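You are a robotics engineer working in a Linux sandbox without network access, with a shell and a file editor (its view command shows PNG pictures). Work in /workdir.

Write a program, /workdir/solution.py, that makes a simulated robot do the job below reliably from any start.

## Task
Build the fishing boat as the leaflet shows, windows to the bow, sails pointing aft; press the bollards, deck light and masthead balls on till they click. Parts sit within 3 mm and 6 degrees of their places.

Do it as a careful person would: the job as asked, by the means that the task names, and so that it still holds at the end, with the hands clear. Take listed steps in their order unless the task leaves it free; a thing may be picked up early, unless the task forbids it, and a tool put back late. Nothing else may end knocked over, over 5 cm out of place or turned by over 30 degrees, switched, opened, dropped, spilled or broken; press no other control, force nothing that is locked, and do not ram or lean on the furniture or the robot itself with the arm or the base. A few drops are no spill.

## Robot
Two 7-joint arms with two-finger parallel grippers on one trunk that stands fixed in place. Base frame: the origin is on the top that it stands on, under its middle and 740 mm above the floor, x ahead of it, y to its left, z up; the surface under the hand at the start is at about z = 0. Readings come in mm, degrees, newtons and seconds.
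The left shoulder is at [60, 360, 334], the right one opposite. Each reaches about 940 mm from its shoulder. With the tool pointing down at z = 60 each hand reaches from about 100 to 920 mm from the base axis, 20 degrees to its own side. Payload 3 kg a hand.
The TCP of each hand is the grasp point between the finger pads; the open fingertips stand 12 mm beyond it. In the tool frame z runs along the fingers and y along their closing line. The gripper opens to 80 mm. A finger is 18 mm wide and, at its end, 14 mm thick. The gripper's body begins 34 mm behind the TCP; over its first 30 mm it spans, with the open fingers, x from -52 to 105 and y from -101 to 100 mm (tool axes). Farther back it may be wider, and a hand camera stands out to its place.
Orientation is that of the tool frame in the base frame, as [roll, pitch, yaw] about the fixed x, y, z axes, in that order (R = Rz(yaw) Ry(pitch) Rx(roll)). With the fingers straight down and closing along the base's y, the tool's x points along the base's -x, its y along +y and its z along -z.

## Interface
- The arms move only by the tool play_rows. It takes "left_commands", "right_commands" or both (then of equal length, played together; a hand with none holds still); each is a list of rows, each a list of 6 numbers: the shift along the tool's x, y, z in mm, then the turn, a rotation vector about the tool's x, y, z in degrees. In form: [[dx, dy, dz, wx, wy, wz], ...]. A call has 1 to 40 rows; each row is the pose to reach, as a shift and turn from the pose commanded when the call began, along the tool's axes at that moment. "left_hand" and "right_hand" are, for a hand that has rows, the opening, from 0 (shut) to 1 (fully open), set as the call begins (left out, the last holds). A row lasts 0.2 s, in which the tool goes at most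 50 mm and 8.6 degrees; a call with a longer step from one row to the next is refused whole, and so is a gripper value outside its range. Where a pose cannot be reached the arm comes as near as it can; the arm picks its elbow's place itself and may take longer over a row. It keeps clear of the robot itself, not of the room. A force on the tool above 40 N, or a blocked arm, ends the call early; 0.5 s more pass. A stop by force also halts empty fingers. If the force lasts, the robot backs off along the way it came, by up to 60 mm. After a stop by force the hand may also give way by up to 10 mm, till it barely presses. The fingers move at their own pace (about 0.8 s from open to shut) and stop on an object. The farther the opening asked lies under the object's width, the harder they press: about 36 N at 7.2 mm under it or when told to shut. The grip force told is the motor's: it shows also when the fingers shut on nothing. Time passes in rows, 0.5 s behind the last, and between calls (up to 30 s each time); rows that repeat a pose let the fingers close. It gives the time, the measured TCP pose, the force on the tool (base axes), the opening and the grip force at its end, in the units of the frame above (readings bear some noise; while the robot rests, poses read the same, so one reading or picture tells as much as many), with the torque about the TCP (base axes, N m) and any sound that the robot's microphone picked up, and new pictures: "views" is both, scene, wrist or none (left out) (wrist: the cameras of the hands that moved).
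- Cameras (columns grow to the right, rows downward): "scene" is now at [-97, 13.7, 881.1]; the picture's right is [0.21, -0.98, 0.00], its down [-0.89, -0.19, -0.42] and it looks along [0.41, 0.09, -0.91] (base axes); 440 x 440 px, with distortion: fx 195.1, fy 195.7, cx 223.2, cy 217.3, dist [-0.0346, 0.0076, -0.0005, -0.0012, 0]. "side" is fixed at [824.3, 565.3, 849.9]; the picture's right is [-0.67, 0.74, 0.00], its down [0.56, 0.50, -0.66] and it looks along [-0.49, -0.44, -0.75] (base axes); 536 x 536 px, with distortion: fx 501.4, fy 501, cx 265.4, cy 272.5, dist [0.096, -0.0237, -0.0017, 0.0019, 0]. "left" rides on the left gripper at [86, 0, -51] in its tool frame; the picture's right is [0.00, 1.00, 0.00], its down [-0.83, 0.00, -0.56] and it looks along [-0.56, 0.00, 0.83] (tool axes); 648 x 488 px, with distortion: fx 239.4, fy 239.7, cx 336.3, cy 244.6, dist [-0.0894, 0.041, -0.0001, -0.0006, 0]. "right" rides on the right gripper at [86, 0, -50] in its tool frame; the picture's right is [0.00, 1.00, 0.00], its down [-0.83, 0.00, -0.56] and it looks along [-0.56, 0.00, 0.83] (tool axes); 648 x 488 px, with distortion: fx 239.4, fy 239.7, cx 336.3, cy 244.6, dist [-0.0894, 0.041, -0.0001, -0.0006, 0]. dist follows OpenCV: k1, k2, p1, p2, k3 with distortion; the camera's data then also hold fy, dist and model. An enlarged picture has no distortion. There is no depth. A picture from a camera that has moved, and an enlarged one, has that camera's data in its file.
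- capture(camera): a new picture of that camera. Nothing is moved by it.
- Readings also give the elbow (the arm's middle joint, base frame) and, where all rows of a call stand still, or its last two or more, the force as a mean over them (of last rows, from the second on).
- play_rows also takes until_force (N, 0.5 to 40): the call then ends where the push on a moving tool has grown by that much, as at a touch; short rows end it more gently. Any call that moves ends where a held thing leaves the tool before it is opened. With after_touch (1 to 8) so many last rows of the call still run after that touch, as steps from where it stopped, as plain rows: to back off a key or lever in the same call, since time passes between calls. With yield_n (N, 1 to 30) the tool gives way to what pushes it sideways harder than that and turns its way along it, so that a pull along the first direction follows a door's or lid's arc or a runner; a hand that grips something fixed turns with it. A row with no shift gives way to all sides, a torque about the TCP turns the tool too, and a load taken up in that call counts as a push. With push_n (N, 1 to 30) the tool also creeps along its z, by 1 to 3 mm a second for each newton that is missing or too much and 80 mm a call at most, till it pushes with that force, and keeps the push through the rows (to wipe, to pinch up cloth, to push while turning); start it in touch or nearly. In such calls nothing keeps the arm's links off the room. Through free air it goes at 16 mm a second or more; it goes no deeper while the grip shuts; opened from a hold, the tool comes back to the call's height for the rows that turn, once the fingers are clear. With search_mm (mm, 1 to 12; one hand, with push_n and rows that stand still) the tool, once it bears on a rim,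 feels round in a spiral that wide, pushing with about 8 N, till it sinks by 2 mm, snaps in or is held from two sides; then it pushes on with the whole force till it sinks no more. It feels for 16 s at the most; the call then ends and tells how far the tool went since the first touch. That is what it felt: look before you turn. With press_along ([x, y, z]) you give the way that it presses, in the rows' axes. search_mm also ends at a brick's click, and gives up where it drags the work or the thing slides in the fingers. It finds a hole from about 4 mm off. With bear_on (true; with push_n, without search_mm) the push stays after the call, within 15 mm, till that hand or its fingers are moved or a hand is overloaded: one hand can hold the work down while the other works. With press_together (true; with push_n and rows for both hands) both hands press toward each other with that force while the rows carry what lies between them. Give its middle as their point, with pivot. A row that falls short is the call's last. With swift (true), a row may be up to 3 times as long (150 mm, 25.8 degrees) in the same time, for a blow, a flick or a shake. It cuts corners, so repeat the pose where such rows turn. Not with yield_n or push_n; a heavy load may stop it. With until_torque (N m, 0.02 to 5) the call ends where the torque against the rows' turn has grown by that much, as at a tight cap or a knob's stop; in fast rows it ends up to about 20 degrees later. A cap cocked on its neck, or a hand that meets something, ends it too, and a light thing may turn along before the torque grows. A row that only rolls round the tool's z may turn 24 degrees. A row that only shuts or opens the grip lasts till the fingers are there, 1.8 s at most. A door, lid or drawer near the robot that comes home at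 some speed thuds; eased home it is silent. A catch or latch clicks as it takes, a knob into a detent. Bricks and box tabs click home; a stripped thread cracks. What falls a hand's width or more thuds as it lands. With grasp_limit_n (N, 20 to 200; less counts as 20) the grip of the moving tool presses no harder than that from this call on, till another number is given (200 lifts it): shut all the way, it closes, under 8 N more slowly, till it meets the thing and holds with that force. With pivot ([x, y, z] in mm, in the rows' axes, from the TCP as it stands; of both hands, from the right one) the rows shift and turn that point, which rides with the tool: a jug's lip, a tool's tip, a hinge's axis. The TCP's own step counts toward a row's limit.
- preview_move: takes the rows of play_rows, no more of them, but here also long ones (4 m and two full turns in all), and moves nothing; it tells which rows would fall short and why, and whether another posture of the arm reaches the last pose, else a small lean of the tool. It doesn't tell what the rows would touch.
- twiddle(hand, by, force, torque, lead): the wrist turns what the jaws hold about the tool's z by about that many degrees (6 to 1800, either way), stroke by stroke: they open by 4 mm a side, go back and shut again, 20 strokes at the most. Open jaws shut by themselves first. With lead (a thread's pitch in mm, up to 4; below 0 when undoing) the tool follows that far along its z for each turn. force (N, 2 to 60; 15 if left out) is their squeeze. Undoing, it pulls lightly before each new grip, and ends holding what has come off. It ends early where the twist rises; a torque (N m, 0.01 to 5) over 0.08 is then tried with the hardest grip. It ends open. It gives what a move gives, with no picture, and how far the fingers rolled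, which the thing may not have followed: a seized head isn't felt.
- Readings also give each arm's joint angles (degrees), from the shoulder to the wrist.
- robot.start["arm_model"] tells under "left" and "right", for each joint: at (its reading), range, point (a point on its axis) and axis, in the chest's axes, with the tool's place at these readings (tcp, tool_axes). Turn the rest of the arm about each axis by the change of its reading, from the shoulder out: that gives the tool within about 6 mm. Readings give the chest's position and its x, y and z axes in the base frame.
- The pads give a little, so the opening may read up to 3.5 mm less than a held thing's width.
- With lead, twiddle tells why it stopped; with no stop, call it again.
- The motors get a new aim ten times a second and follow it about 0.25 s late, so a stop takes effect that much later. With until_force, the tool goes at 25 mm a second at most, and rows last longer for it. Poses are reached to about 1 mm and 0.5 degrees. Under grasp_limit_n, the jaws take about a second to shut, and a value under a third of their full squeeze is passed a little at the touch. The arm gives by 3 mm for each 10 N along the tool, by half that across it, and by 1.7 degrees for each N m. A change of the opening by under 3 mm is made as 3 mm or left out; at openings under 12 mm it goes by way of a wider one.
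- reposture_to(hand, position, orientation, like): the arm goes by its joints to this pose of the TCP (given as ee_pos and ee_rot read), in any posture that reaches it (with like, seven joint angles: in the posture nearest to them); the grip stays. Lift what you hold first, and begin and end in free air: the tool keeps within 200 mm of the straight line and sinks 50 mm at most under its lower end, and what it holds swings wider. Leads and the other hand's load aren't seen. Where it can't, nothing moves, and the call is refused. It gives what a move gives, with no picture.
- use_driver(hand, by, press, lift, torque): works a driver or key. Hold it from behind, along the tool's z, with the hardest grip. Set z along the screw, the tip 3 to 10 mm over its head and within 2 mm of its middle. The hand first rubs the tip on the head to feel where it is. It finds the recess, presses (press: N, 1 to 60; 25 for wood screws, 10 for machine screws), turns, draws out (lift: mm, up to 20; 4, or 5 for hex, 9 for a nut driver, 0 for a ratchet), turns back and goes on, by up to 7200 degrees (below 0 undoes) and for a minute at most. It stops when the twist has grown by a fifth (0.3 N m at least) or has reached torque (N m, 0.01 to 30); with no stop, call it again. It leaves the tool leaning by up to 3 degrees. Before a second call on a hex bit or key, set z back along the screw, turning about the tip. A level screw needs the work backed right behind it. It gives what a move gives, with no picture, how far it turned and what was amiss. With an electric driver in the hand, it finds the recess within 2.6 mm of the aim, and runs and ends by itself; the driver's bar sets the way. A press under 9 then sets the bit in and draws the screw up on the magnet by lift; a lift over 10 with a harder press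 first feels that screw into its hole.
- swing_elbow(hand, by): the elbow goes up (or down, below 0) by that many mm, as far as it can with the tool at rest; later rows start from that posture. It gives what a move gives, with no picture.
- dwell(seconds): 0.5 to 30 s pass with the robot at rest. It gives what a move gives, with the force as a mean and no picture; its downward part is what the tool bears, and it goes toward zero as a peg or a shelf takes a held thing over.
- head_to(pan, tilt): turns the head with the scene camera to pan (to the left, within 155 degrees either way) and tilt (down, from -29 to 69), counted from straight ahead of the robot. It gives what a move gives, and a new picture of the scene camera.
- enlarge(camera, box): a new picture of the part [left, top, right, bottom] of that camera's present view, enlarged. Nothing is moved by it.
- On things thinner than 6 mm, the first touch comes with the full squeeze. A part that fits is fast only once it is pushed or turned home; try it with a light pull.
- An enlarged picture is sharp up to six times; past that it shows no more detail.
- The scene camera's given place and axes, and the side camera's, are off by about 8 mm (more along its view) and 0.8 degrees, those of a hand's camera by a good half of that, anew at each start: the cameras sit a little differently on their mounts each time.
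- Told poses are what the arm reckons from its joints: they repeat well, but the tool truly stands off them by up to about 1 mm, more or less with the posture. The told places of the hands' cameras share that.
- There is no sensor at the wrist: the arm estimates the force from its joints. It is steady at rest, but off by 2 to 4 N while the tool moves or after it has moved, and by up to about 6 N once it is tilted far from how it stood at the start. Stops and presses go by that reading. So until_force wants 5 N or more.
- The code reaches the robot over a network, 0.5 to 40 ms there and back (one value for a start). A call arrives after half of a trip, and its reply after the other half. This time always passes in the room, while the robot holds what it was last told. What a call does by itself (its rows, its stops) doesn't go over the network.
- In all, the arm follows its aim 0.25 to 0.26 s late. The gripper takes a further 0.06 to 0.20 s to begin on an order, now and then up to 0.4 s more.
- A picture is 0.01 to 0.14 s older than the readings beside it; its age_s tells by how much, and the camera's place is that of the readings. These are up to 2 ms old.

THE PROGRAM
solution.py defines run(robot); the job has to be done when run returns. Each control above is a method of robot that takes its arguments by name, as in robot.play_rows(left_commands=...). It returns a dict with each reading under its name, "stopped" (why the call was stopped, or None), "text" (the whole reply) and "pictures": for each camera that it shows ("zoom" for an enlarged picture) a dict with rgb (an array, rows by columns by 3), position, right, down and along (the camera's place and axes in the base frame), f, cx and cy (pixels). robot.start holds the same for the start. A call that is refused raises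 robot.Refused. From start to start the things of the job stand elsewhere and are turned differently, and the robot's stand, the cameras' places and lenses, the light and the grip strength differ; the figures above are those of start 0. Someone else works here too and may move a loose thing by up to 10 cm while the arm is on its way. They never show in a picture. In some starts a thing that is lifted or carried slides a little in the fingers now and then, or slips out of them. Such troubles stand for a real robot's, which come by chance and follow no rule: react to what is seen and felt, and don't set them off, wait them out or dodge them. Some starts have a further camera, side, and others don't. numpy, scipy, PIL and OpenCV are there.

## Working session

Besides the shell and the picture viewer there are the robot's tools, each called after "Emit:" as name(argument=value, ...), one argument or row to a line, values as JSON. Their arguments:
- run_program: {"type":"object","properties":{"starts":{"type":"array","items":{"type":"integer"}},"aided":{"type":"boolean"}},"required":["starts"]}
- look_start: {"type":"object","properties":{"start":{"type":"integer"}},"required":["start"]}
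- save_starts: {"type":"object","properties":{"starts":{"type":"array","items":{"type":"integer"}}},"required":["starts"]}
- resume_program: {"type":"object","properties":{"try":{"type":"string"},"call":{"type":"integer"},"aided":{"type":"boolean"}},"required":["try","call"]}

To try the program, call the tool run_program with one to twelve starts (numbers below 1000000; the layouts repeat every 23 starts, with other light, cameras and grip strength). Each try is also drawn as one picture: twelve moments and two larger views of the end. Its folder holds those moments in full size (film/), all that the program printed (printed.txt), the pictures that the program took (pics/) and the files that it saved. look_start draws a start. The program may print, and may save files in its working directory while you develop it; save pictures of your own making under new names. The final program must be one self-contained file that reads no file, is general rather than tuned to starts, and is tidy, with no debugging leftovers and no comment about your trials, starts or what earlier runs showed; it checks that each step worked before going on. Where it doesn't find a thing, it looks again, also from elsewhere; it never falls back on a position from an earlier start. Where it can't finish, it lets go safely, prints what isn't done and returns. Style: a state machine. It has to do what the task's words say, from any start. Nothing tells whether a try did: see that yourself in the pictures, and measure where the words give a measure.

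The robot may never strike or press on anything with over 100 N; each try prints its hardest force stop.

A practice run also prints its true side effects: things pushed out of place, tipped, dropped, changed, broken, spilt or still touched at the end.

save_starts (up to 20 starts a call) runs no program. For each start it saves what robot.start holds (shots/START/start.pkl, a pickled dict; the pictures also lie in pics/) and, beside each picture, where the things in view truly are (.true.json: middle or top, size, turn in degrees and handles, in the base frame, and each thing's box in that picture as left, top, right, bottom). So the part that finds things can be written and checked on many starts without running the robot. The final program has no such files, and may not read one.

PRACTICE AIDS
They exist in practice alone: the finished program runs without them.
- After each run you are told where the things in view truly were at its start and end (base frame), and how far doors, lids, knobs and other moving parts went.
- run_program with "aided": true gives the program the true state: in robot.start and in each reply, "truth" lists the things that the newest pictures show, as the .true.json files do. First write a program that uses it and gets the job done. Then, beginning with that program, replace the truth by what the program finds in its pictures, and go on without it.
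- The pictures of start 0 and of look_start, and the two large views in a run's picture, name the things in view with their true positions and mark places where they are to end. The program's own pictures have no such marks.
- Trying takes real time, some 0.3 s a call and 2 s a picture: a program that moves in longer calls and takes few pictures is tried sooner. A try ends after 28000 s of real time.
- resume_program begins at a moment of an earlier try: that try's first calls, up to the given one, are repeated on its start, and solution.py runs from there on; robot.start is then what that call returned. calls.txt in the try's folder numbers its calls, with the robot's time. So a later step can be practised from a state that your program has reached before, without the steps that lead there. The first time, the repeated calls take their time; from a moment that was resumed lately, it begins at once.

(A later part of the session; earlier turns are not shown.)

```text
truly, at the start (base frame, mm): boat hull middle [285.0, -111.0, 68.0], turned -90.0 degrees; deckhouse middle [342.0, -579.0, 13.0], turned 71.0 degrees; wheelhouse middle [425.0, -244.0, 16.0], turned 72.0 degrees; cabin roof middle [90.0, -233.0, 8.0], turned 14.0 degrees; red side lamp middle [163.0, -12.0, 9.0], turned 150.0 degrees; green side lamp middle [338.0, 114.0, 9.0], turned -166.0 degrees; smokestack middle [375.0, -425.0, 23.0], turned -120.0 degrees; teal fish load middle [407.0, -23.0, 12.0], turned 40.0 degrees; orange fish load middle [313.0, -340.0, 12.0], turned 82.0 degrees; winch drum middle [426.0, -314.0, 11.0], turned 84.0 degrees; mast middle [389.0, 191.0, 82.0], turned -77.0 degrees; orange sail middle [313.0, 210.0, 54.0], turned -77.0 degrees; mast middle [356.0, 337.0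, 82.0], turned -77.0 degrees; white sail middle [290.0, 312.0, 48.0], turned -77.0 degrees; mast collar middle [575.0, 186.0, 8.0], turned 80.0 degrees; deck light middle [247.0, -491.0, 8.0], turned -114.0 degrees
truly, at the end (base frame, mm): boat hull middle [285.0, -111.0, 68.0], turned -90.0 degrees; deckhouse middle [342.0, -579.0, 13.0], turned 71.0 degrees; wheelhouse middle [425.0, -244.0, 16.0], turned 72.0 degrees; cabin roof middle [90.0, -233.0, 8.0], turned 14.0 degrees; red side lamp middle [163.0, -12.0, 9.0], turned 150.0 degrees; green side lamp middle [338.0, 114.0, 9.0], turned -166.0 degrees; smokestack middle [375.0, -425.0, 23.0], turned -120.0 degrees; teal fish load middle [407.0, -23.0, 12.0], turned 40.0 degrees; orange fish load middle [313.0, -340.0, 12.0], turned 82.0 degrees; winch drum middle [426.0, -314.0, 11.0], turned 84.0 degrees; mast middle [389.0, 191.0, 82.0], turned -77.0 degrees; orange sail middle [313.0, 210.0, 54.0], turned -77.0 degrees; mast middle [356.0, 337.0, 82.0], turned -77.0 degrees; white sail middle [290.0, 312.0, 48.0], turned -77.0 degrees; mast collar middle [575.0, 186.0, 8.0], turned 80.0 degrees; deck light middle [247.0, -491.0, 8.0], turned -114.0 degrees
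t=42
[45]   next_target: [260.  90.   0.] missing ['green side lamp', 'aft masthead ball'] 0.0s
[45]   find_route: left 1 legs to [ 53. -21.   1. 148.  -1.  71.  -5.] tcp [262.  87. 269.] 0.0s
[48]   track: hull True (287.17 -110.95 -0.00 | yaw -89.8 lean 0.0) 0.1s
[48]   track: rack True (338.03 256.10 -0.00 | yaw -76.9 lean 0.0) 0.1s
[49]   examine: port bollard (560.65 -135.12 -0.00 | yaw 0.0 lean 0.0) cover 0.33 share 0.10 0.0s
[49]   examine: deckhouse (554.30 -114.94 -0.00 | yaw 95.6 lean 0.0) cover 0.33 share 0.16 0.1s
[49]   examine: smokestack (548.22 -144.26 -0.00 | yaw 0.0 lean 0.0) cover 0.28 share 0.08 0.0s
[49]   identify: [ 543.6 -136.7   12. ] r51 STRANGER 0.3s
[50]   examine: fore masthead ball (553.67 281.80 -0.00 | yaw 0.0 lean 0.0) cover 0.93 share 0.99 0.0s
[50]   ringed: 0.98 0.0s
[50]   identify: [548.9 279.4  12. ] r14  0.1s
[51]   examine: winch drum (330.99 113.51 0.00 | yaw -0.0 lean 0.0) cover 0.25 share 0.18 0.1s
[51]   examine: green side lamp (338.91 114.30 -0.00 | yaw -0.0 lean 0.0) cover 0.64 share 0.83 0.0s
[51]   ringed: 0.98 0.0s
[51]   identify: [336.8 115.   12. ] r8  0.2s
[51] == search winch drum t=49
[51] == plan winch drum t=49
      winch drum (426.30 -313.95 0.00 | yaw 0.0 lean 0.0)
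      port bollard (135.79 -75.12 -0.00 | yaw 0.0 lean 0.0)
      starboard bollard (425.46 -135.27 0.00 | yaw -0.0 lean 0.0)
      orange fish load (313.83 -339.94 -0.00 | yaw 83.6 lean 0.0)
      teal fish load (407.87 -22.49 -0.00 | yaw 40.2 lean 0.0)
      deckhouse (343.04 -579.82 -0.00 | yaw 71.5 lean 0.0)
      smokestack (375.60 -425.12 -0.00 | yaw -0.0 lean 0.0)
      wheelhouse (425.65 -243.51 -0.00 | yaw 72.0 lean 0.0)
      cabin roof (91.09 -231.99 -0.00 | yaw 13.8 lean 0.0)
      deck light (253.50 -483.18 8.00 | yaw -124.3 lean 90.0)
      red side lamp (163.82 -11.26 -0.00 | yaw -0.0 lean 0.0)
      green side lamp (338.91 114.30 -0.00 | yaw -0.0 lean 0.0)
      fore mast (389.08 190.96 12.00 | yaw -76.9 lean 0.0)
      aft mast (355.16 337.07 12.00 | yaw -76.9 lean 0.0)
      mast collar (575.13 185.89 -0.00 | yaw -0.0 lean 0.0)
      orange sail (320.89 175.13 12.00 | yaw -76.9 lean 0.0)
      white sail (294.89 287.15 12.00 | yaw -76.9 lean 0.0)
      fore masthead ball (476.28 -25.53 -0.00 | yaw 0.0 lean 0.0)
      aft masthead ball (553.67 281.80 -0.00 | yaw 0.0 lean 0.0)
      table [-108.2 -595.1  757.8  604.9] clutter [(array([ 632., -538.,    0.]), array([ 708., -462.,  110.]))]
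[51] END sim 49 real 87 cpu 10

start 11: the program ran to its end; ended at 54 s after 53 calls; force stops 0; side effects: none; picture: runs/010_start11/film.png
truly, at the start (base frame, mm): boat hull middle [258.0, 48.0, 68.0], turned -89.0 degrees; deckhouse middle [443.0, -336.0, 13.0], turned -78.0 degrees; wheelhouse middle [249.0, -294.0, 16.0], turned -93.0 degrees; cabin roof middle [521.0, -177.0, 8.0], turned 100.0 degrees; red side lamp middle [390.0, 169.0, 9.0], turned -25.0 degrees; green side lamp middle [391.0, 92.0, 9.0], turned 151.0 degrees; smokestack middle [412.0, -151.0, 23.0], turned -150.0 degrees; teal fish load middle [390.0, -63.0, 12.0], turned 108.0 degrees; orange fish load middle [355.0, -172.0, 12.0], turned 10.0 degrees; winch drum middle [155.0, -72.0, 11.0], turned 137.0 degrees; mast middle [338.0, 399.0, 82.0], turned -87.0 degrees; orange sail middle [266.0, 431.0, 54.0], turned -87.0 degrees; mast middle [330.0, 549.0, 82.0], turned -87.0 degrees; white sail middle [260.0, 535.0, 48.0], turned -87.0 degrees; mast collar middle [498.0, 440.0, 8.0], turned 72.0 degrees; deck light middle [298.0, -392.0, 8.0], turned -27.0 degrees
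truly, at the end (base frame, mm): boat hull middle [258.0, 48.0, 68.0], turned -89.0 degrees; deckhouse middle [443.0, -336.0, 13.0], turned -78.0 degrees; wheelhouse middle [249.0, -294.0, 16.0], turned -93.0 degrees; cabin roof middle [521.0, -177.0, 8.0], turned 100.0 degrees; red side lamp middle [390.0, 169.0, 9.0], turned -25.0 degrees; green side lamp middle [391.0, 92.0, 9.0], turned 151.0 degrees; smokestack middle [412.0, -151.0, 23.0], turned -150.0 degrees; teal fish load middle [390.0, -63.0, 12.0], turned 108.0 degrees; orange fish load middle [355.0, -172.0, 12.0], turned 10.0 degrees; winch drum middle [155.0, -72.0, 11.0], turned 137.0 degrees; mast middle [338.0, 399.0, 82.0], turned -87.0 degrees; orange sail middle [266.0, 431.0, 54.0], turned -87.0 degrees; mast middle [330.0, 549.0, 82.0], turned -87.0 degrees; white sail middle [260.0, 535.0, 48.0], turned -87.0 degrees; mast collar middle [498.0, 440.0, 8.0], turned 72.0 degrees; deck light middle [298.0, -392.0, 8.0], turned -27.0 degrees
311. 269.] 0.0s
[50]   track: hull True (257.94 48.86 -0.00 | yaw -88.8 lean 0.0) 0.1s
[50]   track: rack True (297.40 472.00 -0.00 | yaw -86.7 lean 0.0) 0.1s
[50]   track: leaflet True (496.32 93.48 0.00 | yaw -0.8 lean 0.0) 0.0s
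[51]   examine: wheelhouse (725.63 336.58 0.00 | yaw -0.1 lean 0.0) cover 0.38 share 0.34 0.2s
[51]   examine: deck light (750.56 322.55 8.00 | yaw 179.3 lean 90.0) cover 0.31 share 0.10 0.4s
[51]   examine: mast collar (753.18 323.20 0.00 | yaw 0.0 lean 0.0) cover 0.28 share 0.08 0.1s
[51]   identify: [700.  399.2  12. ] r82 STRANGER 1.1s
[52]   examine: deck light (502.44 445.81 8.00 | yaw 43.0 lean 90.0) cover 0.75 share 0.47 0.2s
[52]   examine: mast collar (496.84 441.00 -0.00 | yaw -0.0 lean 0.0) cover 0.89 share 0.89 0.0s
[52]   ringed: 0.98 0.0s
[52]   identify: [494.1 440.   12. ] r15  0.3s
[53]   examine: port bollard (304.56 312.81 0.00 | yaw -0.0 lean 0.0) cover 0.73 share 0.80 0.0s
[53]   ringed: 0.98 0.0s
[53]   identify: [304.6 313.6  12. ] r7  0.1s
[53] == search winch drum t=52
[53] == plan winch drum t=52
      winch drum (155.59 -71.08 -0.00 | yaw 0.0 lean 0.0)
      port bollard (459.33 128.67 0.00 | yaw -0.0 lean 0.0)
      starboard bollard (304.56 312.81 0.00 | yaw -0.0 lean 0.0)
      orange fish load (355.01 -169.64 -0.00 | yaw 10.9 lean 0.0)
      teal fish load (390.30 -63.52 -0.00 | yaw 108.1 lean 0.0)
      deckhouse (442.28 -334.81 -0.00 | yaw 102.7 lean 0.0)
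      smokestack (412.85 -149.79 -0.00 | yaw 0.0 lean 0.0)
      wheelhouse (247.90 -289.31 0.00 | yaw -5.0 lean 0.0)
      cabin roof (518.96 -176.23 -0.00 | yaw 100.8 lean 0.0)
      deck light (289.63 -385.38 8.00 | yaw -34.7 lean 90.0)
      red side lamp (389.62 169.63 0.00 | yaw 0.0 lean 0.0)
      green side lamp (390.88 92.67 -0.00 | yaw -0.0 lean 0.0)
      fore mast (336.70 399.16 12.00 | yaw -86.7 lean 0.0)
      aft mast (327.98 548.91 12.00 | yaw -86.7 lean 0.0)
      mast collar (496.84 441.00 -0.00 | yaw -0.0 lean 0.0)
      orange sail (266.82 395.09 12.00 | yaw -86.7 lean 0.0)
      white sail (260.13 509.90 12.00 | yaw -86.7 lean 0.0)
      fore masthead ball (107.52 83.36 -0.00 | yaw -0.0 lean 0.0)
      aft masthead ball (201.32 354.14 -0.00 | yaw -0.0 lean 0.0)
      table [-109.4 -606.7  740.6  593.3] clutter [(array([ -18., -598.,    0.]), array([ 348., -492.,  110.])), (array([ 572., -338.,    0.]), array([ 628., -262.,  110.])), (array([ 632., -328.,    0.]), array([ 718., -252.,  110.]))]
[53] END sim 52 real 99 cpu 11
```

```bash
cd /workdir && python3 - <<'E'
s=open('dev/tail.py').read()
s=s.replace("OPT=dict(stop=None)\n","""OPT=dict(stop=None)
_print=print
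LOG=None
def print(*a,**k):
    if LOG is None: _print(*a,**k)
    else: _print(*a,file=LOG); LOG.flush()
NOTES=[]
""")
s=s.replace("    global REC\n    REC=Rec(robot); t0=time.time()\n","    global REC,LOG\n    REC=Rec(robot); t0=time.time()\n    if REC.f: LOG=open('log.txt','w')\n")
s=s.replace("except Blocked as e: say('BLOCKED',e); raise","except Blocked as e: say('BLOCKED',e); NOTES.append(f'[{REC.n}] {name}: {e}'[:110]); raise")
s=s.replace("        traceback.print_exc(file=sys.stdout)\n","        print(traceback.format_exc()); NOTES.append('CRASH '+traceback.format_exc()[-300:])\n")
s=s.replace("    say('END sim %.0f real %.0f cpu %.0f'%(REC.t,time.time()-t0,time.process_time()))","    say('END sim %.0f real %.0f cpu %.0f'%(REC.t,time.time()-t0,time.process_time()))\n    _print('left',len(b.todo),'real %.0f'%(time.time()-t0),'|',len(NOTES),'; '.join(NOTES[-4:]))")
open('dev/tail.py','w').write(s)
E
ls runs/010_start5 | head; grep -n "STRANGER\|ball" runs/010_start5/printed.txt | grep -v "next_target" | cut -c1-150 | head -70
```

```text
calls.pkl
calls.txt
film
film.png
pics
printed.txt
solution.py
32:[21]   examine: fore masthead ball (542.51 -183.36 -0.00 | yaw -0.0 lean 0.0) cover 0.85 share 0.84 0.0s
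66:[43]   identify: [ -86.2 -204.7   12. ] r53 STRANGER 0.1s
97:[61]   identify: [ -87.8 -144.9   12. ] r95 STRANGER 0.3s
98:[62]   identify: [-87.8 129.1  12. ] r53 STRANGER 0.1s
110:[72]   examine: fore masthead ball (685.79 -260.30 -0.00 | yaw 0.0 lean 0.0) cover 0.49 share 0.32 0.0s
111:[72]   identify: [ 672.2 -283.2   12. ] r67 STRANGER 0.5s
117:[73]   identify: [ 683.  -400.4   12. ] r50 STRANGER 0.4s
122:[76]   identify: [ 706.3 -605.1   12. ] r7 STRANGER 0.2s
148:[94]   identify: [726.2 319.3  12. ] r19 STRANGER 0.1s
149:[95]   identify: [633.7 310.   12. ] r12 STRANGER 0.1s
161:[103]   identify: [ 663.7 -408.6   12. ] r51 STRANGER 0.4s
164:[104]   examine: fore masthead ball (660.28 -324.53 0.00 | yaw 0.0 lean 0.0) cover 0.44 share 0.32 0.0s
165:[104]   identify: [ 644.2 -307.6   12. ] r40 STRANGER 0.3s
173:[107]   identify: [737.4  75.3  12. ] r92 STRANGER 0.6s
181:[108]   identify: [ 677.4 -404.8   12. ] r74 STRANGER 0.6s
184:[109]   examine: fore masthead ball (645.16 -293.32 0.00 | yaw 0.0 lean 0.0) cover 0.37 share 0.33 0.0s
185:[109]   identify: [ 657.1 -292.3   12. ] r52 STRANGER 0.4s
213:[132]   identify: [-90.6 161.3  12. ] r40 STRANGER 0.2s
214:[133]   identify: [-91. -73.  12.] r15 STRANGER 0.1s
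215:[134]   identify: [-91.1 -37.1  12. ] r8 STRANGER 0.1s
232:[148]   identify: [ 701.7 -311.9   12. ] r9 STRANGER 0.1s
240:[157]   identify: [-86.8 534.8  12. ] r27 STRANGER 0.2s
241:[158]   identify: [-87.3 480.9  12. ] r15 STRANGER 0.1s
262:[171]   examine: fore masthead ball (674.70 -398.71 -0.00 | yaw 0.0 lean 0.0) cover 0.54 share 0.20 0.0s
263:[171]   identify: [ 649.2 -360.5   12. ] r57 STRANGER 0.5s
```

View /workdir/runs/010_start5/pics/000_scene.png

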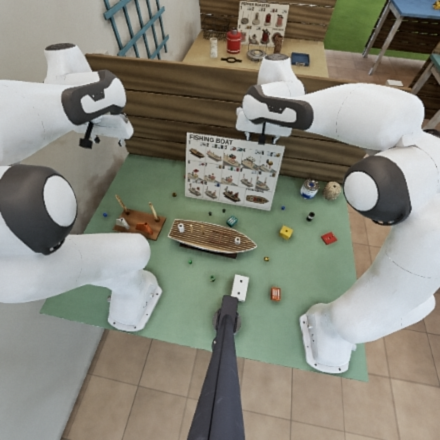

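```bash
cd /workdir && cat > dev/r1.py <<'E'
import sys; sys.argv=['x']; exec(open('/workdir/dev/replay.py').read().split("if __name__")[0])
import io,contextlib
_mt=Scout.measure_table
def mt(s,v,r):
    _mt(s,v,r); _print(REC.n if REC else 0,'table',s.world.table.ravel())
Scout.measure_table=mt
LOG=io.StringIO()
b=replay('10_5')
v=b.overview
im=draw(v,[],2); cv2.imwrite('v/a.png',im)
_print(b.scout.spots(v))
_print(View(b.scout.robot.start['pictures']['scene']).ground(np.array([[105,215.]]),8))
E
python3 dev/r1.py | uniq -f1 | head -50; grep -n "next_target" runs/010_start5/printed.txt | cut -c1-110
```

```text
0 table [-100. -600.  750.  600.]
16 table [-115.8 -619.9  734.2  580.1]
42 table [-115.8 -619.9  756.2  580.1]
71 table [-115.8 -619.9  758.2  580.1]
87 table [-115.8 -619.9  756.2  580.1]
106 table [-115.8 -619.9  758.2  580.1]
147 table [-115.8 -619.9  756.2  580.1]
179 table [-115.8 -619.9  758.2  580.1]
184 table [-115.8 -619.9  756.2  580.1]
left 19 real 29 | 1 [189] search: a part is nowhere to be seen
[]
[[350.3 660.9   8. ]]
62:[39]   next_target: [ 400. -200.    0.] missing ['smokestack', 'wheelhouse', 'cabin roof', 'red side lamp',
81:[46]   next_target: [240. 240.   0.] missing ['red side lamp', 'aft masthead ball'] 0.0s
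87:[51]   next_target: [590. 410.   0.] missing ['red side lamp', 'aft masthead ball'] 0.0s
95:[57]   next_target: [  50. -110.    0.] missing ['aft masthead ball'] 0.0s
100:[62]   next_target: [170. 500.   0.] missing ['aft masthead ball'] 0.0s
105:[67]   next_target: [ 620. -450.    0.] missing ['aft masthead ball'] 0.0s
119:[73]   next_target: [ 300. -540.    0.] missing ['aft masthead ball'] 0.0s
124:[76]   next_target: [ 460. -550.    0.] missing ['aft masthead ball'] 0.0s
127:[78]   next_target: [ 150. -550.    0.] missing ['aft masthead ball'] 0.0s
130:[80]   next_target: [ 30. 510.   0.] missing ['aft masthead ball'] 0.0s
132:[80]   next_target: [ 70. -60.   0.] missing ['aft masthead ball'] 0.0s
136:[84]   next_target: [ 680. -370.    0.] missing ['aft masthead ball'] 0.0s
139:[87]   next_target: [ 600. -540.    0.] missing ['aft masthead ball'] 0.0s
142:[89]   next_target: [310. 310.   0.] missing ['aft masthead ball'] 0.0s
151:[95]   next_target: [ 360. -550.    0.] missing ['aft masthead ball'] 0.0s
154:[98]   next_target: [  80. -550.    0.] missing ['aft masthead ball'] 0.0s
157:[100]   next_target: [ 230. -550.    0.] missing ['aft masthead ball'] 0.0s
167:[104]   next_target: [ 660. -310.    0.] missing ['aft masthead ball'] 0.0s
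187:[109]   next_target: [ 650. -540.    0.] missing ['aft masthead ball'] 0.0s
190:[112]   next_target: [ 520. -550.    0.] missing ['aft masthead ball'] 0.0s
193:[114]   next_target: [ 700. -540.    0.] missing ['aft masthead ball'] 0.0s
197:[116]   next_target: [  30. -550.    0.] missing ['aft masthead ball'] 0.0s
200:[119]   next_target: [450.  30.   0.] missing ['aft masthead ball'] 0.0s
206:[123]   next_target: [ 410. -560.    0.] missing ['aft masthead ball'] 0.0s
209:[126]   next_target: [ 120. -200.    0.] missing ['aft masthead ball'] 0.0s
217:[134]   next_target: [ 30. 560.   0.] missing ['aft masthead ball'] 0.0s
219:[134]   next_target: [ 190. -520.    0.] missing ['aft masthead ball'] 0.0s
222:[137]   next_target: [ 670. -430.    0.] missing ['aft masthead ball'] 0.0s
227:[142]   next_target: [ 270. -580.    0.] missing ['aft masthead ball'] 0.0s
230:[144]   next_target: [ 620. -590.    0.] missing ['aft masthead ball'] 0.0s
234:[148]   next_target: [ 190. -580.    0.] missing ['aft masthead ball'] 0.0s
237:[151]   next_target: [ 60. 470.   0.] missing ['aft masthead ball'] 0.0s
243:[158]   next_target: [ 670. -590.    0.] missing ['aft masthead ball'] 0.0s
246:[162]   next_target: [ 560. -590.    0.] missing ['aft masthead ball'] 0.0s
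249:[164]   next_target: [ 120. -510.    0.] missing ['aft masthead ball'] 0.0s
255:[167]   next_target: [520.  70.   0.] missing ['aft masthead ball'] 0.0s
265:[171]   next_target: [ 330. -590.    0.] missing ['aft masthead ball'] 0.0s
268:[174]   next_target: [ 120. -590.    0.] missing ['aft masthead ball'] 0.0s
271:[176]   next_target: [ 730. -590.    0.] missing ['aft masthead ball'] 0.0s
274:[179]   next_target: [730. 560.   0.] missing ['aft masthead ball'] 0.0s
278:[184]   next_target: [ 490. -590.    0.] missing ['aft masthead ball'] 0.0s
282:[189]   next_target: None missing ['aft masthead ball'] 0.0s
```

```bash
cd /workdir && python3 - <<'E'
s=open('src/f_world.py').read()
s=s.replace("""        post = np.array([circle(22, 100, count=12), circle(40, head[2], head[0], head[1], count=12)])
""","""        post = np.linspace(circle(22, 100, count=12), circle(40, head[2], head[0], head[1], count=12), 4)
""")
s=s.replace("""block(170, 60, 84, 110, -9), post]),
                         fixture([block(160, 160, -80, 80)], frame(head))]
""","""block(170, 60, 84, 110, -9), post[:3]])]
        self.head = fixture([post[2:], block(160, 160, head[2] - 80, head[2] + 80, head[0], head[1])])
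""")
s=s.replace("every = [*self.fixtures, *self.clutter,","every = [self.head, *self.fixtures, *self.clutter,")
s=s.replace("for thing in self.things(skip)]\n\n    def beads","for thing in self.things([self.head, *skip])]\n\n    def beads")
open('src/f_world.py','w').write(s)
s=open('src/i_scout.py').read()
s=s.replace("world.screens(world.fixtures[-1:]), 8)]","world.screens(), 8)]")
open('src/i_scout.py','w').write(s)
E
cat > dev/r2.py <<'E'
import sys; sys.argv=['x']; exec(open('/workdir/dev/replay.py').read().split("if __name__")[0])
import io
LOG=io.StringIO()
out=[]
for s in range(12):
    n=f'10_{s}'
    b=replay(n,6)
    _print(s,b.world.table.ravel(),len(b.scout.spots(b.overview)))
    v=b.overview
    im=draw(v,[(t.shape,t.pose) for t in (b.world.hull,b.world.rack,b.world.leaflet)],1)
    for p,r in b.scout.spots(v): cv2.circle(im,tuple(v.project(p).astype(int)),int(r/2.5)+3,(0,0,255),1)
    (a,c),(d,e)=b.world.table
    cv2.polylines(im,[v.project(np.array([[a,c,0],[d,c,0],[d,e,0],[a,e,0]])).astype(np.int32)],True,(255,255,0))
    cv2.imwrite(f'v/t{s}.png',im); out.append(f'v/t{s}.png')
mont('v/a.png',4,0.9,out)
E
cat mont.py; python3 dev/r2.py | grep -v "^left\|diverged\|end of"
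```

```text
import sys, cv2, numpy as np
def mont(files, out, cols=3, scale=1.0):
    ims=[cv2.imread(f) if isinstance(f,str) else f for f in files]
    ims=[cv2.resize(i,None,fx=scale,fy=scale,interpolation=cv2.INTER_AREA if scale<1 else cv2.INTER_CUBIC) if scale!=1 else i for i in ims]
    h=max(i.shape[0] for i in ims); w=max(i.shape[1] for i in ims)
    rows=(len(ims)+cols-1)//cols
    M=np.zeros((rows*h,cols*w,3),np.uint8)
    for k,i in enumerate(ims):
        M[k//cols*h:k//cols*h+i.shape[0],k%cols*w:k%cols*w+i.shape[1]]=i
    cv2.imwrite(out,M)
if __name__=='__main__':
    mont(sys.argv[4:],sys.argv[1],int(sys.argv[2]),float(sys.argv[3]))
0 [-100. -550.  752.  648.] 16
1 [-100. -506.  768.  698.] 17
2 [-100. -494.  763.  722.] 16
3 [-100. -494.  728.  696.] 13
4 [-100. -616.  777.  594.] 15
5 [-100. -466.  764.  729.] 19
6 [-100. -484.  732.  688.] 14
7 [-100. -556.  768.  642.] 19
8 [-100. -481.  762.  712.] 15
9 [-100. -504.  735.  686.] 14Traceback (most recent call last):
  File "/workdir/dev/r2.py", line 8, in <module>
    _print(s,b.world.table.ravel(),len(b.scout.spots(b.overview)))
                                       ~~~~~~~~~~~~~^^^^^^^^^^^^
  File "/workdir/dev/_all.py", line 1541, in spots
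    foreign = ~view.mask("table")[::2, ::2]
               ^^^^^^^^^
AttributeError: 'NoneType' object has no attribute 'mask'
```

```bash
cd /workdir && python3 mont.py v/a.png 4 0.9 v/t[0-7].png
```

```text
(no output)
```

View /workdir/v/a.png

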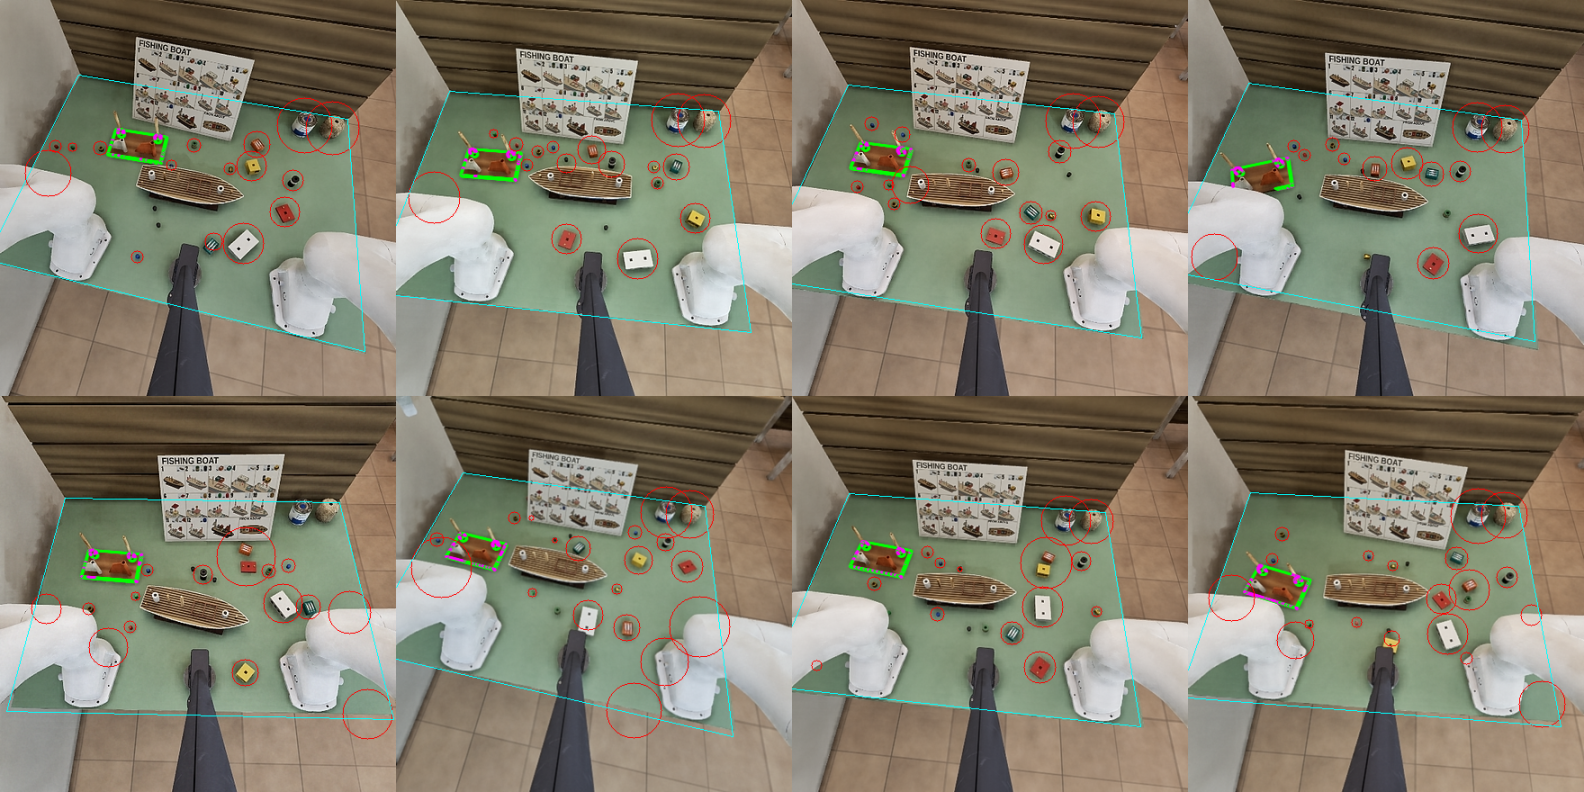

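```bash
cd /workdir && cat > dev/r3.py <<'E'
import sys; sys.argv=['x']; exec(open('/workdir/dev/replay.py').read().split("if __name__")[0])
import re
n='10_5'; C=calls_of(n)
txt=open(rundir(n)+'/printed.txt').read()
_print('\n'.join(l[:170] for l in txt.split('\n') if 'calibrate:' in l or 'track: rack' in l or 'track: leaf' in l))
m=re.search(r'calibrate: right .*corr (\[.*?\]) (\[.*?\])',txt); corr=nudge(eval(m[1])+eval(m[2]))
r=with_pics(n,170,C[170][3]); v=View(r['pictures']['right'],corr)
a=draw(v,[(RACK.shape,frame((336.9,446.19,0),-93.6)),(LEAFLET.shape,frame((535.03,107.42,0),-1.8))],1.2)
b=draw(v,[(RACK.shape,frame((333.02,461.97,0),-94.2)),(LEAFLET.shape,frame((519.57,94.4,0),-1.8))],1.2)
mont([a,b],'v/a.png',2)
E
python3 dev/r3.py
```

```text
[15]   calibrate: right (304.27 110.90 0.00 | yaw -92.9 lean 0.0) corr [4.45, -0.72, 6.12] [0.8, 0.32, 0.07] mount [86.52, -0.77, -50.51] 0.9s
[36]   calibrate: left (304.12 111.12 0.00 | yaw -92.8 lean 0.0) corr [-2.73, -0.04, -3.59] [-0.26, 0.44, -0.52] mount [88.16, -1.07, -51.14] 0.9s
[37]   track: rack True (332.41 459.70 -0.00 | yaw -94.1 lean 0.0) 0.1s
[42]   track: leaflet True (520.94 94.10 -0.00 | yaw -0.7 lean 0.0) 0.0s
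[51]   track: rack True (332.41 459.70 -0.00 | yaw -94.1 lean 0.0) 0.1s
[56]   track: leaflet True (521.04 84.42 -0.00 | yaw -0.8 lean 0.0) 0.1s
[67]   track: rack True (333.67 460.26 -0.00 | yaw -94.3 lean 0.0) 0.1s
[71]   track: leaflet True (521.35 96.82 -0.00 | yaw -1.1 lean 0.0) 0.1s
[93]   track: rack True (333.67 460.26 -0.00 | yaw -94.3 lean 0.0) 0.1s
[93]   track: leaflet True (525.57 85.41 -0.00 | yaw -0.8 lean 0.0) 0.0s
[106]   track: leaflet True (525.40 99.37 -0.00 | yaw -1.9 lean 0.0) 0.1s
[116]   track: leaflet True (521.36 99.72 -0.00 | yaw -1.1 lean 0.0) 0.1s
[123]   track: rack True (333.67 460.26 -0.00 | yaw -94.3 lean 0.0) 0.1s
[123]   track: leaflet True (522.95 89.07 -0.00 | yaw -1.0 lean 0.0) 0.0s
[142]   track: leaflet True (521.37 97.71 -0.00 | yaw -1.0 lean 0.0) 0.1s
[167]   track: rack True (336.90 446.19 -0.00 | yaw -93.6 lean 0.0) 0.0s
[167]   track: leaflet True (535.03 107.42 -0.00 | yaw -1.8 lean 0.0) 0.0s
[170]   track: rack True (333.02 461.97 -0.00 | yaw -94.2 lean 0.0) 0.1s
[170]   track: leaflet True (519.57 94.40 -0.00 | yaw -1.8 lean 0.0) 0.0s
```

View /workdir/v/a.png

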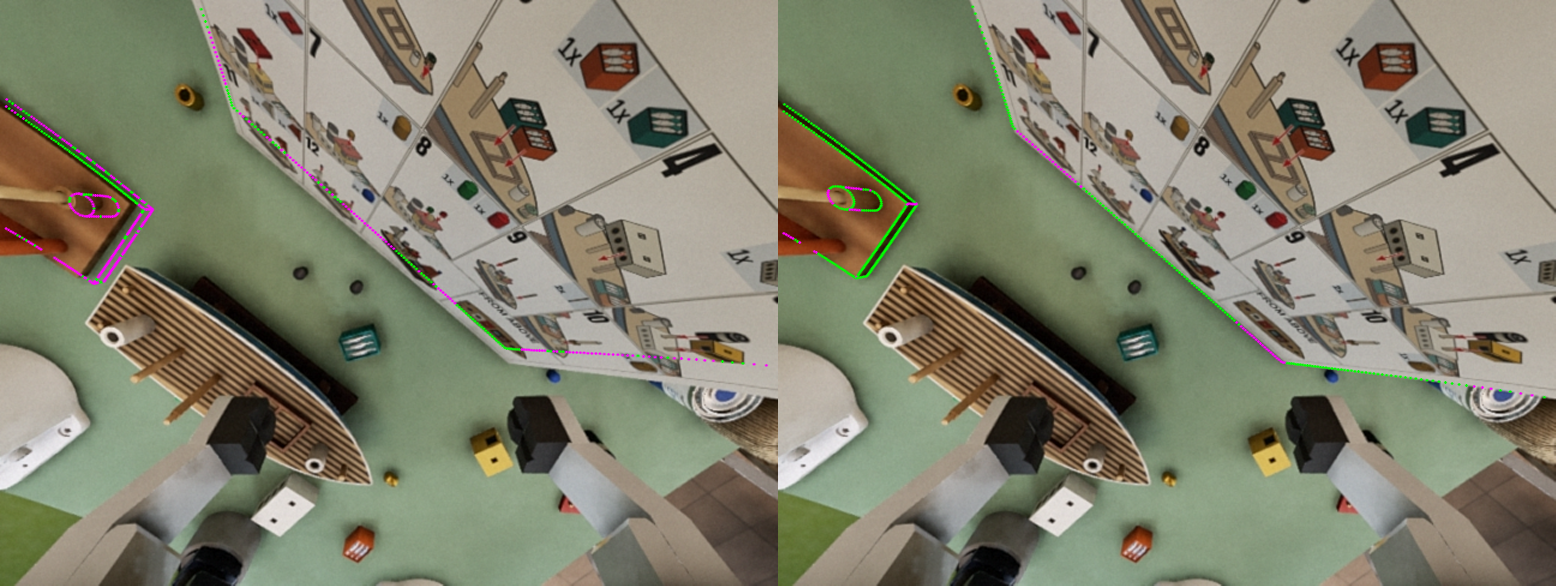

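```bash
cd /workdir && python3 - <<'E'
s=open('src/i_scout.py').read()
old=s[s.index("        if share > max(0.45, before + 0.1):\n            thing.put(pose)"):s.index("    def note_bare")]
new='''        evidence = share * len(points)
        if share > max(0.45, before + 0.1) and (evidence > 0.8 * thing.evidence or (share > 0.65 and evidence > 250)):
            thing.put(pose)
            thing.evidence = evidence
        thing.evidence = max(thing.evidence, before * len(points))
        return max(share, before) > 0.3

'''
s=s.replace(old,new)
open('src/i_scout.py','w').write(s)
s=open('src/f_world.py').read()
s=s.replace('''    parent: "Thing" = None
''','''    parent: "Thing" = None
    evidence: float = 0.0       # how many edge points bore out its pose
''')
open('src/f_world.py','w').write(s)
E
ls runs/010_start0 runs/010_start1
cat > dev/p2.py <<'E'
import sys; A=sys.argv[1:]; sys.argv=['x']; exec(open('/workdir/dev/replay.py').read().split("if __name__")[0])
import io
LOG=io.StringIO()
class R: n=0
REC=R
def offline(n,only=None):
    d=json.loads(open(rundir(n)+'/snaps.jsonl').readline())
    r=Fake(n); b=Builder(r); restore(b.world,d); W=b.world
    for h in b.hands.values(): W.postures[h.arm]=np.array(d['hands'][h.name]['q']); W.openings[h.arm]=80
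    while b.todo:
        t0=time.time()
        T=b.planner.transfer(b.part,b.lift(),b.targets()) if not only or only in b.step.name else None
        if T or not only or only in b.step.name:
            dt=time.time()-t0; msg=''
            if T:
                h=b.hands[T.pick.arm]; o=W.other(h.arm)
                t0=time.time()
                r0=find_route(W,o,T.idle,b.hands[o].spheres()); W.postures[o]=T.idle
                W.openings[h.arm]=T.width+PICK_PLAY
                r1=find_route(W,h.arm,T.pick.posture,h.spheres())
                q=T.pick.posture
                for P in [T.pick.pose@frame([0,0,-35]),T.pick.pose,shifted(T.pick.pose,b.lift()/2*UP),shifted(T.pick.pose,b.lift()*UP)]: q=h.arm.follow(q,P[None])[0]
                W.postures[h.arm]=q; h.load=b.part; h.grip=T.grip; b.part.parent=None; h.stand(P); W.openings[h.arm]=T.width
                r2=find_route(W,h.arm,T.place.posture,h.spheres(),[b.part]); h.load=None
                W.postures[h.arm]=T.place.posture
                for P in [T.place.pose,T.place.pose@frame([0,0,-35]),T.place.pose@frame([0,0,-70])]:
                    q=h.arm.follow(W.postures[h.arm],P[None])[0]
                    if np.isfinite(q).all(): W.postures[h.arm]=q
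                msg=' '.join('NOROUTE' if x is None else str(len(x)) for x in (r0,r1,r2))+' %.1fs'%(time.time()-t0)
            _print(n,b.step.name[:14].ljust(14),tr(T) if VERB else tr(T).split(' q ')[0],'%.1fs'%dt,msg)
        b.part.put(W.hull.pose@frame(b.step.seat),W.hull); b.todo.pop(0)
VERB=0
if __name__=='__main__':
    only=None
    for a in A:
        if a=='v': VERB=1
        elif a[0].isalpha(): only=a
        else: offline(a,only)
E
python3 dev/p2.py v 10_0
```

```text
runs/010_start0:
calls.pkl
calls.txt
film
film.png
pics
printed.txt
snaps.jsonl
solution.py

runs/010_start1:
calls.pkl
calls.txt
film
film.png
pics
printed.txt
snaps.jsonl
solution.py
10_0 winch drum     left cost 1.2 (pick 0.9 place 0.3) w22 grip [ 0.  0. 17.] tilt 0 slant 0/0 q [ 34.  20.   1. 133.  -1.  26.  -9.] -> [ 64.  15.   0. 135.  -0.  30. -41.] z 79 idle 0 1.0s 1 2 2 0.1s
10_0 port bollard   right cost 4.0 (pick 2.7 place 0.4) w15 grip [ 0.  0. 15.] tilt 0 slant 0/0 q [ 37.  23.  40. 138. -33.  28.  74.] -> [ 68.  30.  -2. 112.   1.  38.  35.] z 77 idle 0 0.7s 1 2 3 0.4s
10_0 starboard boll right cost 8.4 (pick 4.3 place 2.0) w15 grip [-1.  -0.  15.5] tilt 15 slant 15/15 q [ 87.  21.  -9. 134. -28.  25. 105.] -> [ 76.  26.  -3. 119. -24.  33.  93.] z 78 idle 0 1.1s 1 2 3 0.1s
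10_0 orange fish lo right cost 2.0 (pick 1.0 place 1.0) w44 grip [ 0.  0. 23.] tilt 0 slant 0/0 q [ 20.  18.   0. 135.  -0.  26.  71.] -> [ 58.   3.  -1. 153.   0.  23. -33.] z 85 idle 0 0.4s 1 2 2 0.4s
10_0 teal fish load NONE 11.4s 
10_0 deckhouse      right cost 12.3 (pick 4.8 place 3.5) w54 grip [-7.   0.  28.9] tilt 15 slant 15/15 q [ 154.   27.  -78.  157. -149.  -26.   85.] -> [ 63.  12.   3. 123.  -8.  59. -19.] z 91 idle 0 7.6s 1 2 3 4.6s
10_0 smokestack     right cost 2.1 (pick 1.6 place 0.5) w25 grip [ 0.  0. 38.] tilt 0 slant 0/0 q [  7.  -4.  -1. 166.  -0.  18. -69.] -> [ 64.  11.   2. 129.  -1.  40. -69.] z 126 idle 0 0.2s 1 2 1 0.1s
10_0 wheelhouse     right cost 2.2 (pick 0.4 place 1.2) w46 grip [ 0.  0. 32.] tilt 0 slant 0/0 q [ 25.   6.   2. 153.  -1.  21. -86.] -> [ 70.   4.  -7. 137.   1.  39. -27.] z 120 idle 0 1.2s 1 1 2 0.1s
10_0 cabin roof     left cost 6.8 (pick 2.0 place 2.0) w58 grip [ 0.  -0.  13.6] tilt 0 slant 0/0 q [ 46.  50.  32.  88. -32.  50.  30.] -> [ 44. -16.   8. 163.   4.  33. -42.] z 134 idle 0 0.8s 1 1 1 0.1s
10_0 deck light     left cost 9.6 (pick 1.1 place 3.6) w16 grip [ 7.5  0.  14. ] tilt 75 slant 15/75 q [  48.   31.    0.  112.   18.   46. -136.] -> [ 39.  28.  -3. 117.  23. 109.  12.] z 142 idle 0 2.3s 1 1 2 0.1s
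10_0 red side lamp  NONE 0.8s 
10_0 green side lam left cost 5.3 (pick 2.3 place 2.5) w13 grip [ 0.   0.  14.5] tilt 0 slant 0/0 q [-29.   3.   0. 164.  -0.  13.  47.] -> [ 57. -18.  -4. 166.  -2.  33.  55.] z 142 idle 0 0.2s 1 2 2 0.2s
10_0 fore mast      left cost 0.7 (pick 0.4 place 0.4) w10 grip [  0.   0. 116.] tilt 0 slant 0/0 q [ 18.  -5.   2. 147.   0.  38.  83.] -> [ 62.  -3.   0. 139.   0.  44.  47.] z 178 idle 0 0.3s 1 1 1 0.0s
10_0 aft mast       left cost 4.3 (pick 0.7 place 1.4) w10 grip [  1.    0.  115.9] tilt 15 slant 15/15 q [ 12.  -1. -10. 139.  -3.  56.  -8.] -> [ 37. -30.   3. 161.   0.  64.  -5.] z 178 idle 0 0.5s 1 1 1 0.0s
10_0 mast collar    left cost 11.2 (pick 1.7 place 9.5) w19 grip [ 0.  0. 14.] tilt 0 slant 0/0 q [-12.   0.   3. 167.  -0.  12. -55.] -> [ 62.  -5.   0. 139.   0.  46. -73.] z 174 idle 0 1.7s 1 2 2 0.1s
10_0 orange sail    left cost 4.9 (pick 1.8 place 3.1) w16 grip [ 0.  0. 80.] tilt 0 slant 0/0 q [ 35. -10. -12. 160.  -4.  30. -60.] -> [ 82. -11. -20. 134.  -4.  56. -25.] z 181 idle 0 0.8s 1 2 2 0.1s
10_0 white sail     right cost 5.9 (pick 0.8 place 4.2) w16 grip [ 0.  0. 70.] tilt 0 slant 0/0 q [ 63.  50.   0.  69.  -0.  61. -29.] -> [ 61.   8.   6. 114.  -1.  58. -22.] z 177 idle 0 0.9s 1 1 1 0.1s
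10_0 fore masthead  right cost 8.3 (pick 2.1 place 0.6) w15 grip [ 1.9  0.  16.4] tilt 28 slant 28/28 q [ 54.  27.  31. 130.  27.  33.  59.] -> [ 42. -11.   2. 144.  21.  70.  33.] z 208 idle 0 1.3s 1 3 2 0.4s
10_0 aft masthead b right cost 14.6 (pick 6.1 place 0.6) w15 grip [ 3.1  0.  16.2] tilt 50 slant 50/50 q [44. 49. -4. 89. 43. 81. 33.] -> [ 57.  41.   3.  74.  22. 110.  28.] z 208 idle 0 0.7s 1 1 2 0.1s
```

```bash
cd /workdir && echo "OPT['stop']=None" > dev/opt.py && python3 build.py dev/tail.py dev/opt.py && python3 dev/dry.py | tail -3
```

```text
(no output)
```

Emit:
run_program(
  starts=[13,16,19],
  aided=true,
)

```text
start 13: the program ran to its end; ended at 134 s after 120 calls; force stops 0; side effects: none; picture: runs/011_start13/film.png
truly, at the start (base frame, mm): boat hull middle [285.0, -10.0, 68.0], turned -90.0 degrees; deckhouse middle [273.0, -457.0, 13.0], turned -104.0 degrees; wheelhouse middle [388.0, -214.0, 16.0], turned -150.0 degrees; cabin roof middle [399.0, -114.0, 8.0], turned 87.0 degrees; red side lamp middle [114.0, -28.0, 9.0], turned 122.0 degrees; green side lamp middle [221.0, 343.0, 9.0], turned 119.0 degrees; smokestack middle [423.0, -290.0, 23.0], turned 166.0 degrees; teal fish load middle [235.0, -312.0, 12.0], turned -103.0 degrees; orange fish load middle [492.0, -184.0, 12.0], turned 180.0 degrees; winch drum middle [58.0, -113.0, 11.0], turned -57.0 degrees; mast middle [456.0, 275.0, 82.0], turned -101.0 degrees; orange sail middle [395.0, 324.0, 54.0], turned -101.0 degrees; mast middle [485.0, 422.0, 82.0], turned -101.0 degrees; white sail middle [414.0, 425.0, 48.0], turned -101.0 degrees; mast collar middle [166.0, 128.0, 8.0], turned -72.0 degrees; deck light middle [126.0, -98.0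, 8.0], turned 5.0 degrees
truly, at the end (base frame, mm): boat hull middle [285.0, -11.0, 68.0], turned -90.0 degrees; deckhouse middle [273.0, -457.0, 13.0], turned -104.0 degrees; wheelhouse middle [388.0, -214.0, 16.0], turned -150.0 degrees; cabin roof middle [399.0, -114.0, 8.0], turned 87.0 degrees; red side lamp middle [114.0, -28.0, 9.0], turned 122.0 degrees; green side lamp middle [221.0, 343.0, 9.0], turned 119.0 degrees; smokestack middle [423.0, -290.0, 23.0], turned 166.0 degrees; teal fish load middle [235.0, -312.0, 12.0], turned -103.0 degrees; orange fish load middle [492.0, -184.0, 12.0], turned 180.0 degrees; winch drum middle [285.0, -150.0, 73.0], turned -63.0 degrees; mast middle [456.0, 275.0, 82.0], turned -101.0 degrees; orange sail middle [395.0, 324.0, 54.0], turned -101.0 degrees; mast middle [485.0, 422.0, 82.0], turned -101.0 degrees; white sail middle [414.0, 425.0, 48.0], turned -101.0 degrees; mast collar middle [166.0, 128.0, 8.0], turned -72.0 degrees; deck light middle [126.0, -98.0, 8.0], turned 5.0 degrees
left 18 real 209 | 1 [120] take: the port bollard is not where it was

start 16: the program ran to its end; ended at 85 s after 86 calls; force stops 0; side effects: none; picture: runs/011_start16/film.png
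truly, at the start (base frame, mm): boat hull middle [285.0, -10.0, 68.0], turned -90.0 degrees; deckhouse middle [162.0, -125.0, 13.0], turned 55.0 degrees; wheelhouse middle [251.0, -278.0, 16.0], turned 153.0 degrees; cabin roof middle [417.0, -86.0, 8.0], turned 146.0 degrees; red side lamp middle [428.0, 150.0, 9.0], turned -115.0 degrees; green side lamp middle [577.0, 330.0, 9.0], turned 85.0 degrees; smokestack middle [296.0, -417.0, 23.0], turned -30.0 degrees; teal fish load middle [426.0, 46.0, 12.0], turned 162.0 degrees; orange fish load middle [393.0, -356.0, 12.0], turned -139.0 degrees; winch drum middle [507.0, -44.0, 11.0], turned -124.0 degrees; mast middle [348.0, 286.0, 82.0], turned -113.0 degrees; orange sail middle [298.0, 346.0, 54.0], turned -113.0 degrees; mast middle [407.0, 424.0, 82.0], turned -113.0 degrees; white sail middle [338.0, 442.0, 48.0], turned -113.0 degrees; mast collar middle [145.0, 10.0, 8.0], turned -126.0 degrees; deck light middle [185.0, -471.0, 8.0], turned 38.0 degrees
truly, at the end (base frame, mm): boat hull middle [285.0, -11.0, 68.0], turned -90.0 degrees; deckhouse middle [162.0, -125.0, 13.0], turned 55.0 degrees; wheelhouse middle [251.0, -278.0, 16.0], turned 153.0 degrees; cabin roof middle [417.0, -86.0, 8.0], turned 146.0 degrees; red side lamp middle [428.0, 150.0, 9.0], turned -115.0 degrees; smokestack middle [296.0, -417.0, 23.0], turned -30.0 degrees; teal fish load middle [426.0, 46.0, 12.0], turned 162.0 degrees; orange fish load middle [393.0, -356.0, 12.0], turned -139.0 degrees; winch drum middle [285.0, -150.0, 73.0], turned -169.0 degrees; mast middle [348.0, 286.0, 82.0], turned -113.0 degrees; orange sail middle [298.0, 346.0, 54.0], turned -113.0 degrees; mast middle [407.0, 424.0, 82.0],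 turned -113.0 degrees; white sail middle [338.0, 442.0, 48.0], turned -113.0 degrees; mast collar middle [145.0, 10.0, 8.0], turned -126.0 degrees; deck light middle [185.0, -471.0, 8.0], turned 38.0 degrees; bollard middle [509.0, 97.0, 9.0], turned -86.0 degrees
left 18 real 144 | 1 [86] take: the port bollard is not where it was

start 19: the program ran to its end; ended at 206 s after 194 calls; force stops 1, the hardest at 64 N; side effects: none; picture: runs/011_start19/film.png
truly, at the start (base frame, mm): boat hull middle [285.0, -11.0, 68.0], turned -90.0 degrees; deckhouse middle [143.0, 10.0, 13.0], turned 59.0 degrees; wheelhouse middle [218.0, -324.0, 16.0], turned -24.0 degrees; cabin roof middle [341.0, -454.0, 8.0], turned -81.0 degrees; red side lamp middle [305.0, 451.0, 9.0], turned 92.0 degrees; green side lamp middle [571.0, 376.0, 9.0], turned 127.0 degrees; smokestack middle [460.0, -133.0, 23.0], turned -24.0 degrees; teal fish load middle [524.0, -416.0, 12.0], turned 36.0 degrees; orange fish load middle [379.0, -271.0, 12.0], turned -17.0 degrees; winch drum middle [389.0, -338.0, 11.0], turned 111.0 degrees; mast middle [485.0, 270.0, 82.0], turned -81.0 degrees; orange sail middle [410.0, 295.0, 54.0], turned -81.0 degrees; mast middle [462.0, 418.0, 82.0], turned -81.0 degrees; white sail middle [394.0, 398.0, 48.0], turned -81.0 degrees; deck light middle [278.0, -235.0, 8.0], turned 64.0 degrees; bollard middle [387.0, -80.0, 9.0], turned -175.0 degrees
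truly, at the end (base frame, mm): boat hull middle [284.0, -8.0, 68.0], turned -90.0 degrees; deckhouse middle [143.0, 10.0, 13.0], turned 59.0 degrees; wheelhouse middle [218.0, -324.0, 16.0], turned -24.0 degrees; cabin roof middle [341.0, -454.0, 8.0], turned -81.0 degrees; red side lamp middle [305.0, 451.0, 9.0], turned 92.0 degrees; green side lamp middle [571.0, 376.0, 9.0], turned 127.0 degrees; smokestack middle [460.0, -133.0, 23.0], turned -24.0 degrees; teal fish load middle [283.0, -21.0, 74.0], turned 90.0 degrees; orange fish load middle [283.0, -58.0, 74.0], turned -90.0 degrees; winch drum middle [283.0, -148.0, 73.0], turned 172.0 degrees; mast middle [485.0, 270.0, 82.0], turned -81.0 degrees; orange sail middle [410.0, 295.0, 54.0], turned -81.0 degrees; mast middle [462.0, 418.0, 82.0], turned -81.0 degrees; white sail middle [394.0, 398.0, 48.0], turned -81.0 degrees; deck light middle [278.0, -235.0, 8.0], turned 64.0 degrees; bollard middle [259.0, 157.0, 71.0], turned -103.0 degrees
left 14 real 356 | 1 [194] plan: no way to bring the deckhouse to its place
```

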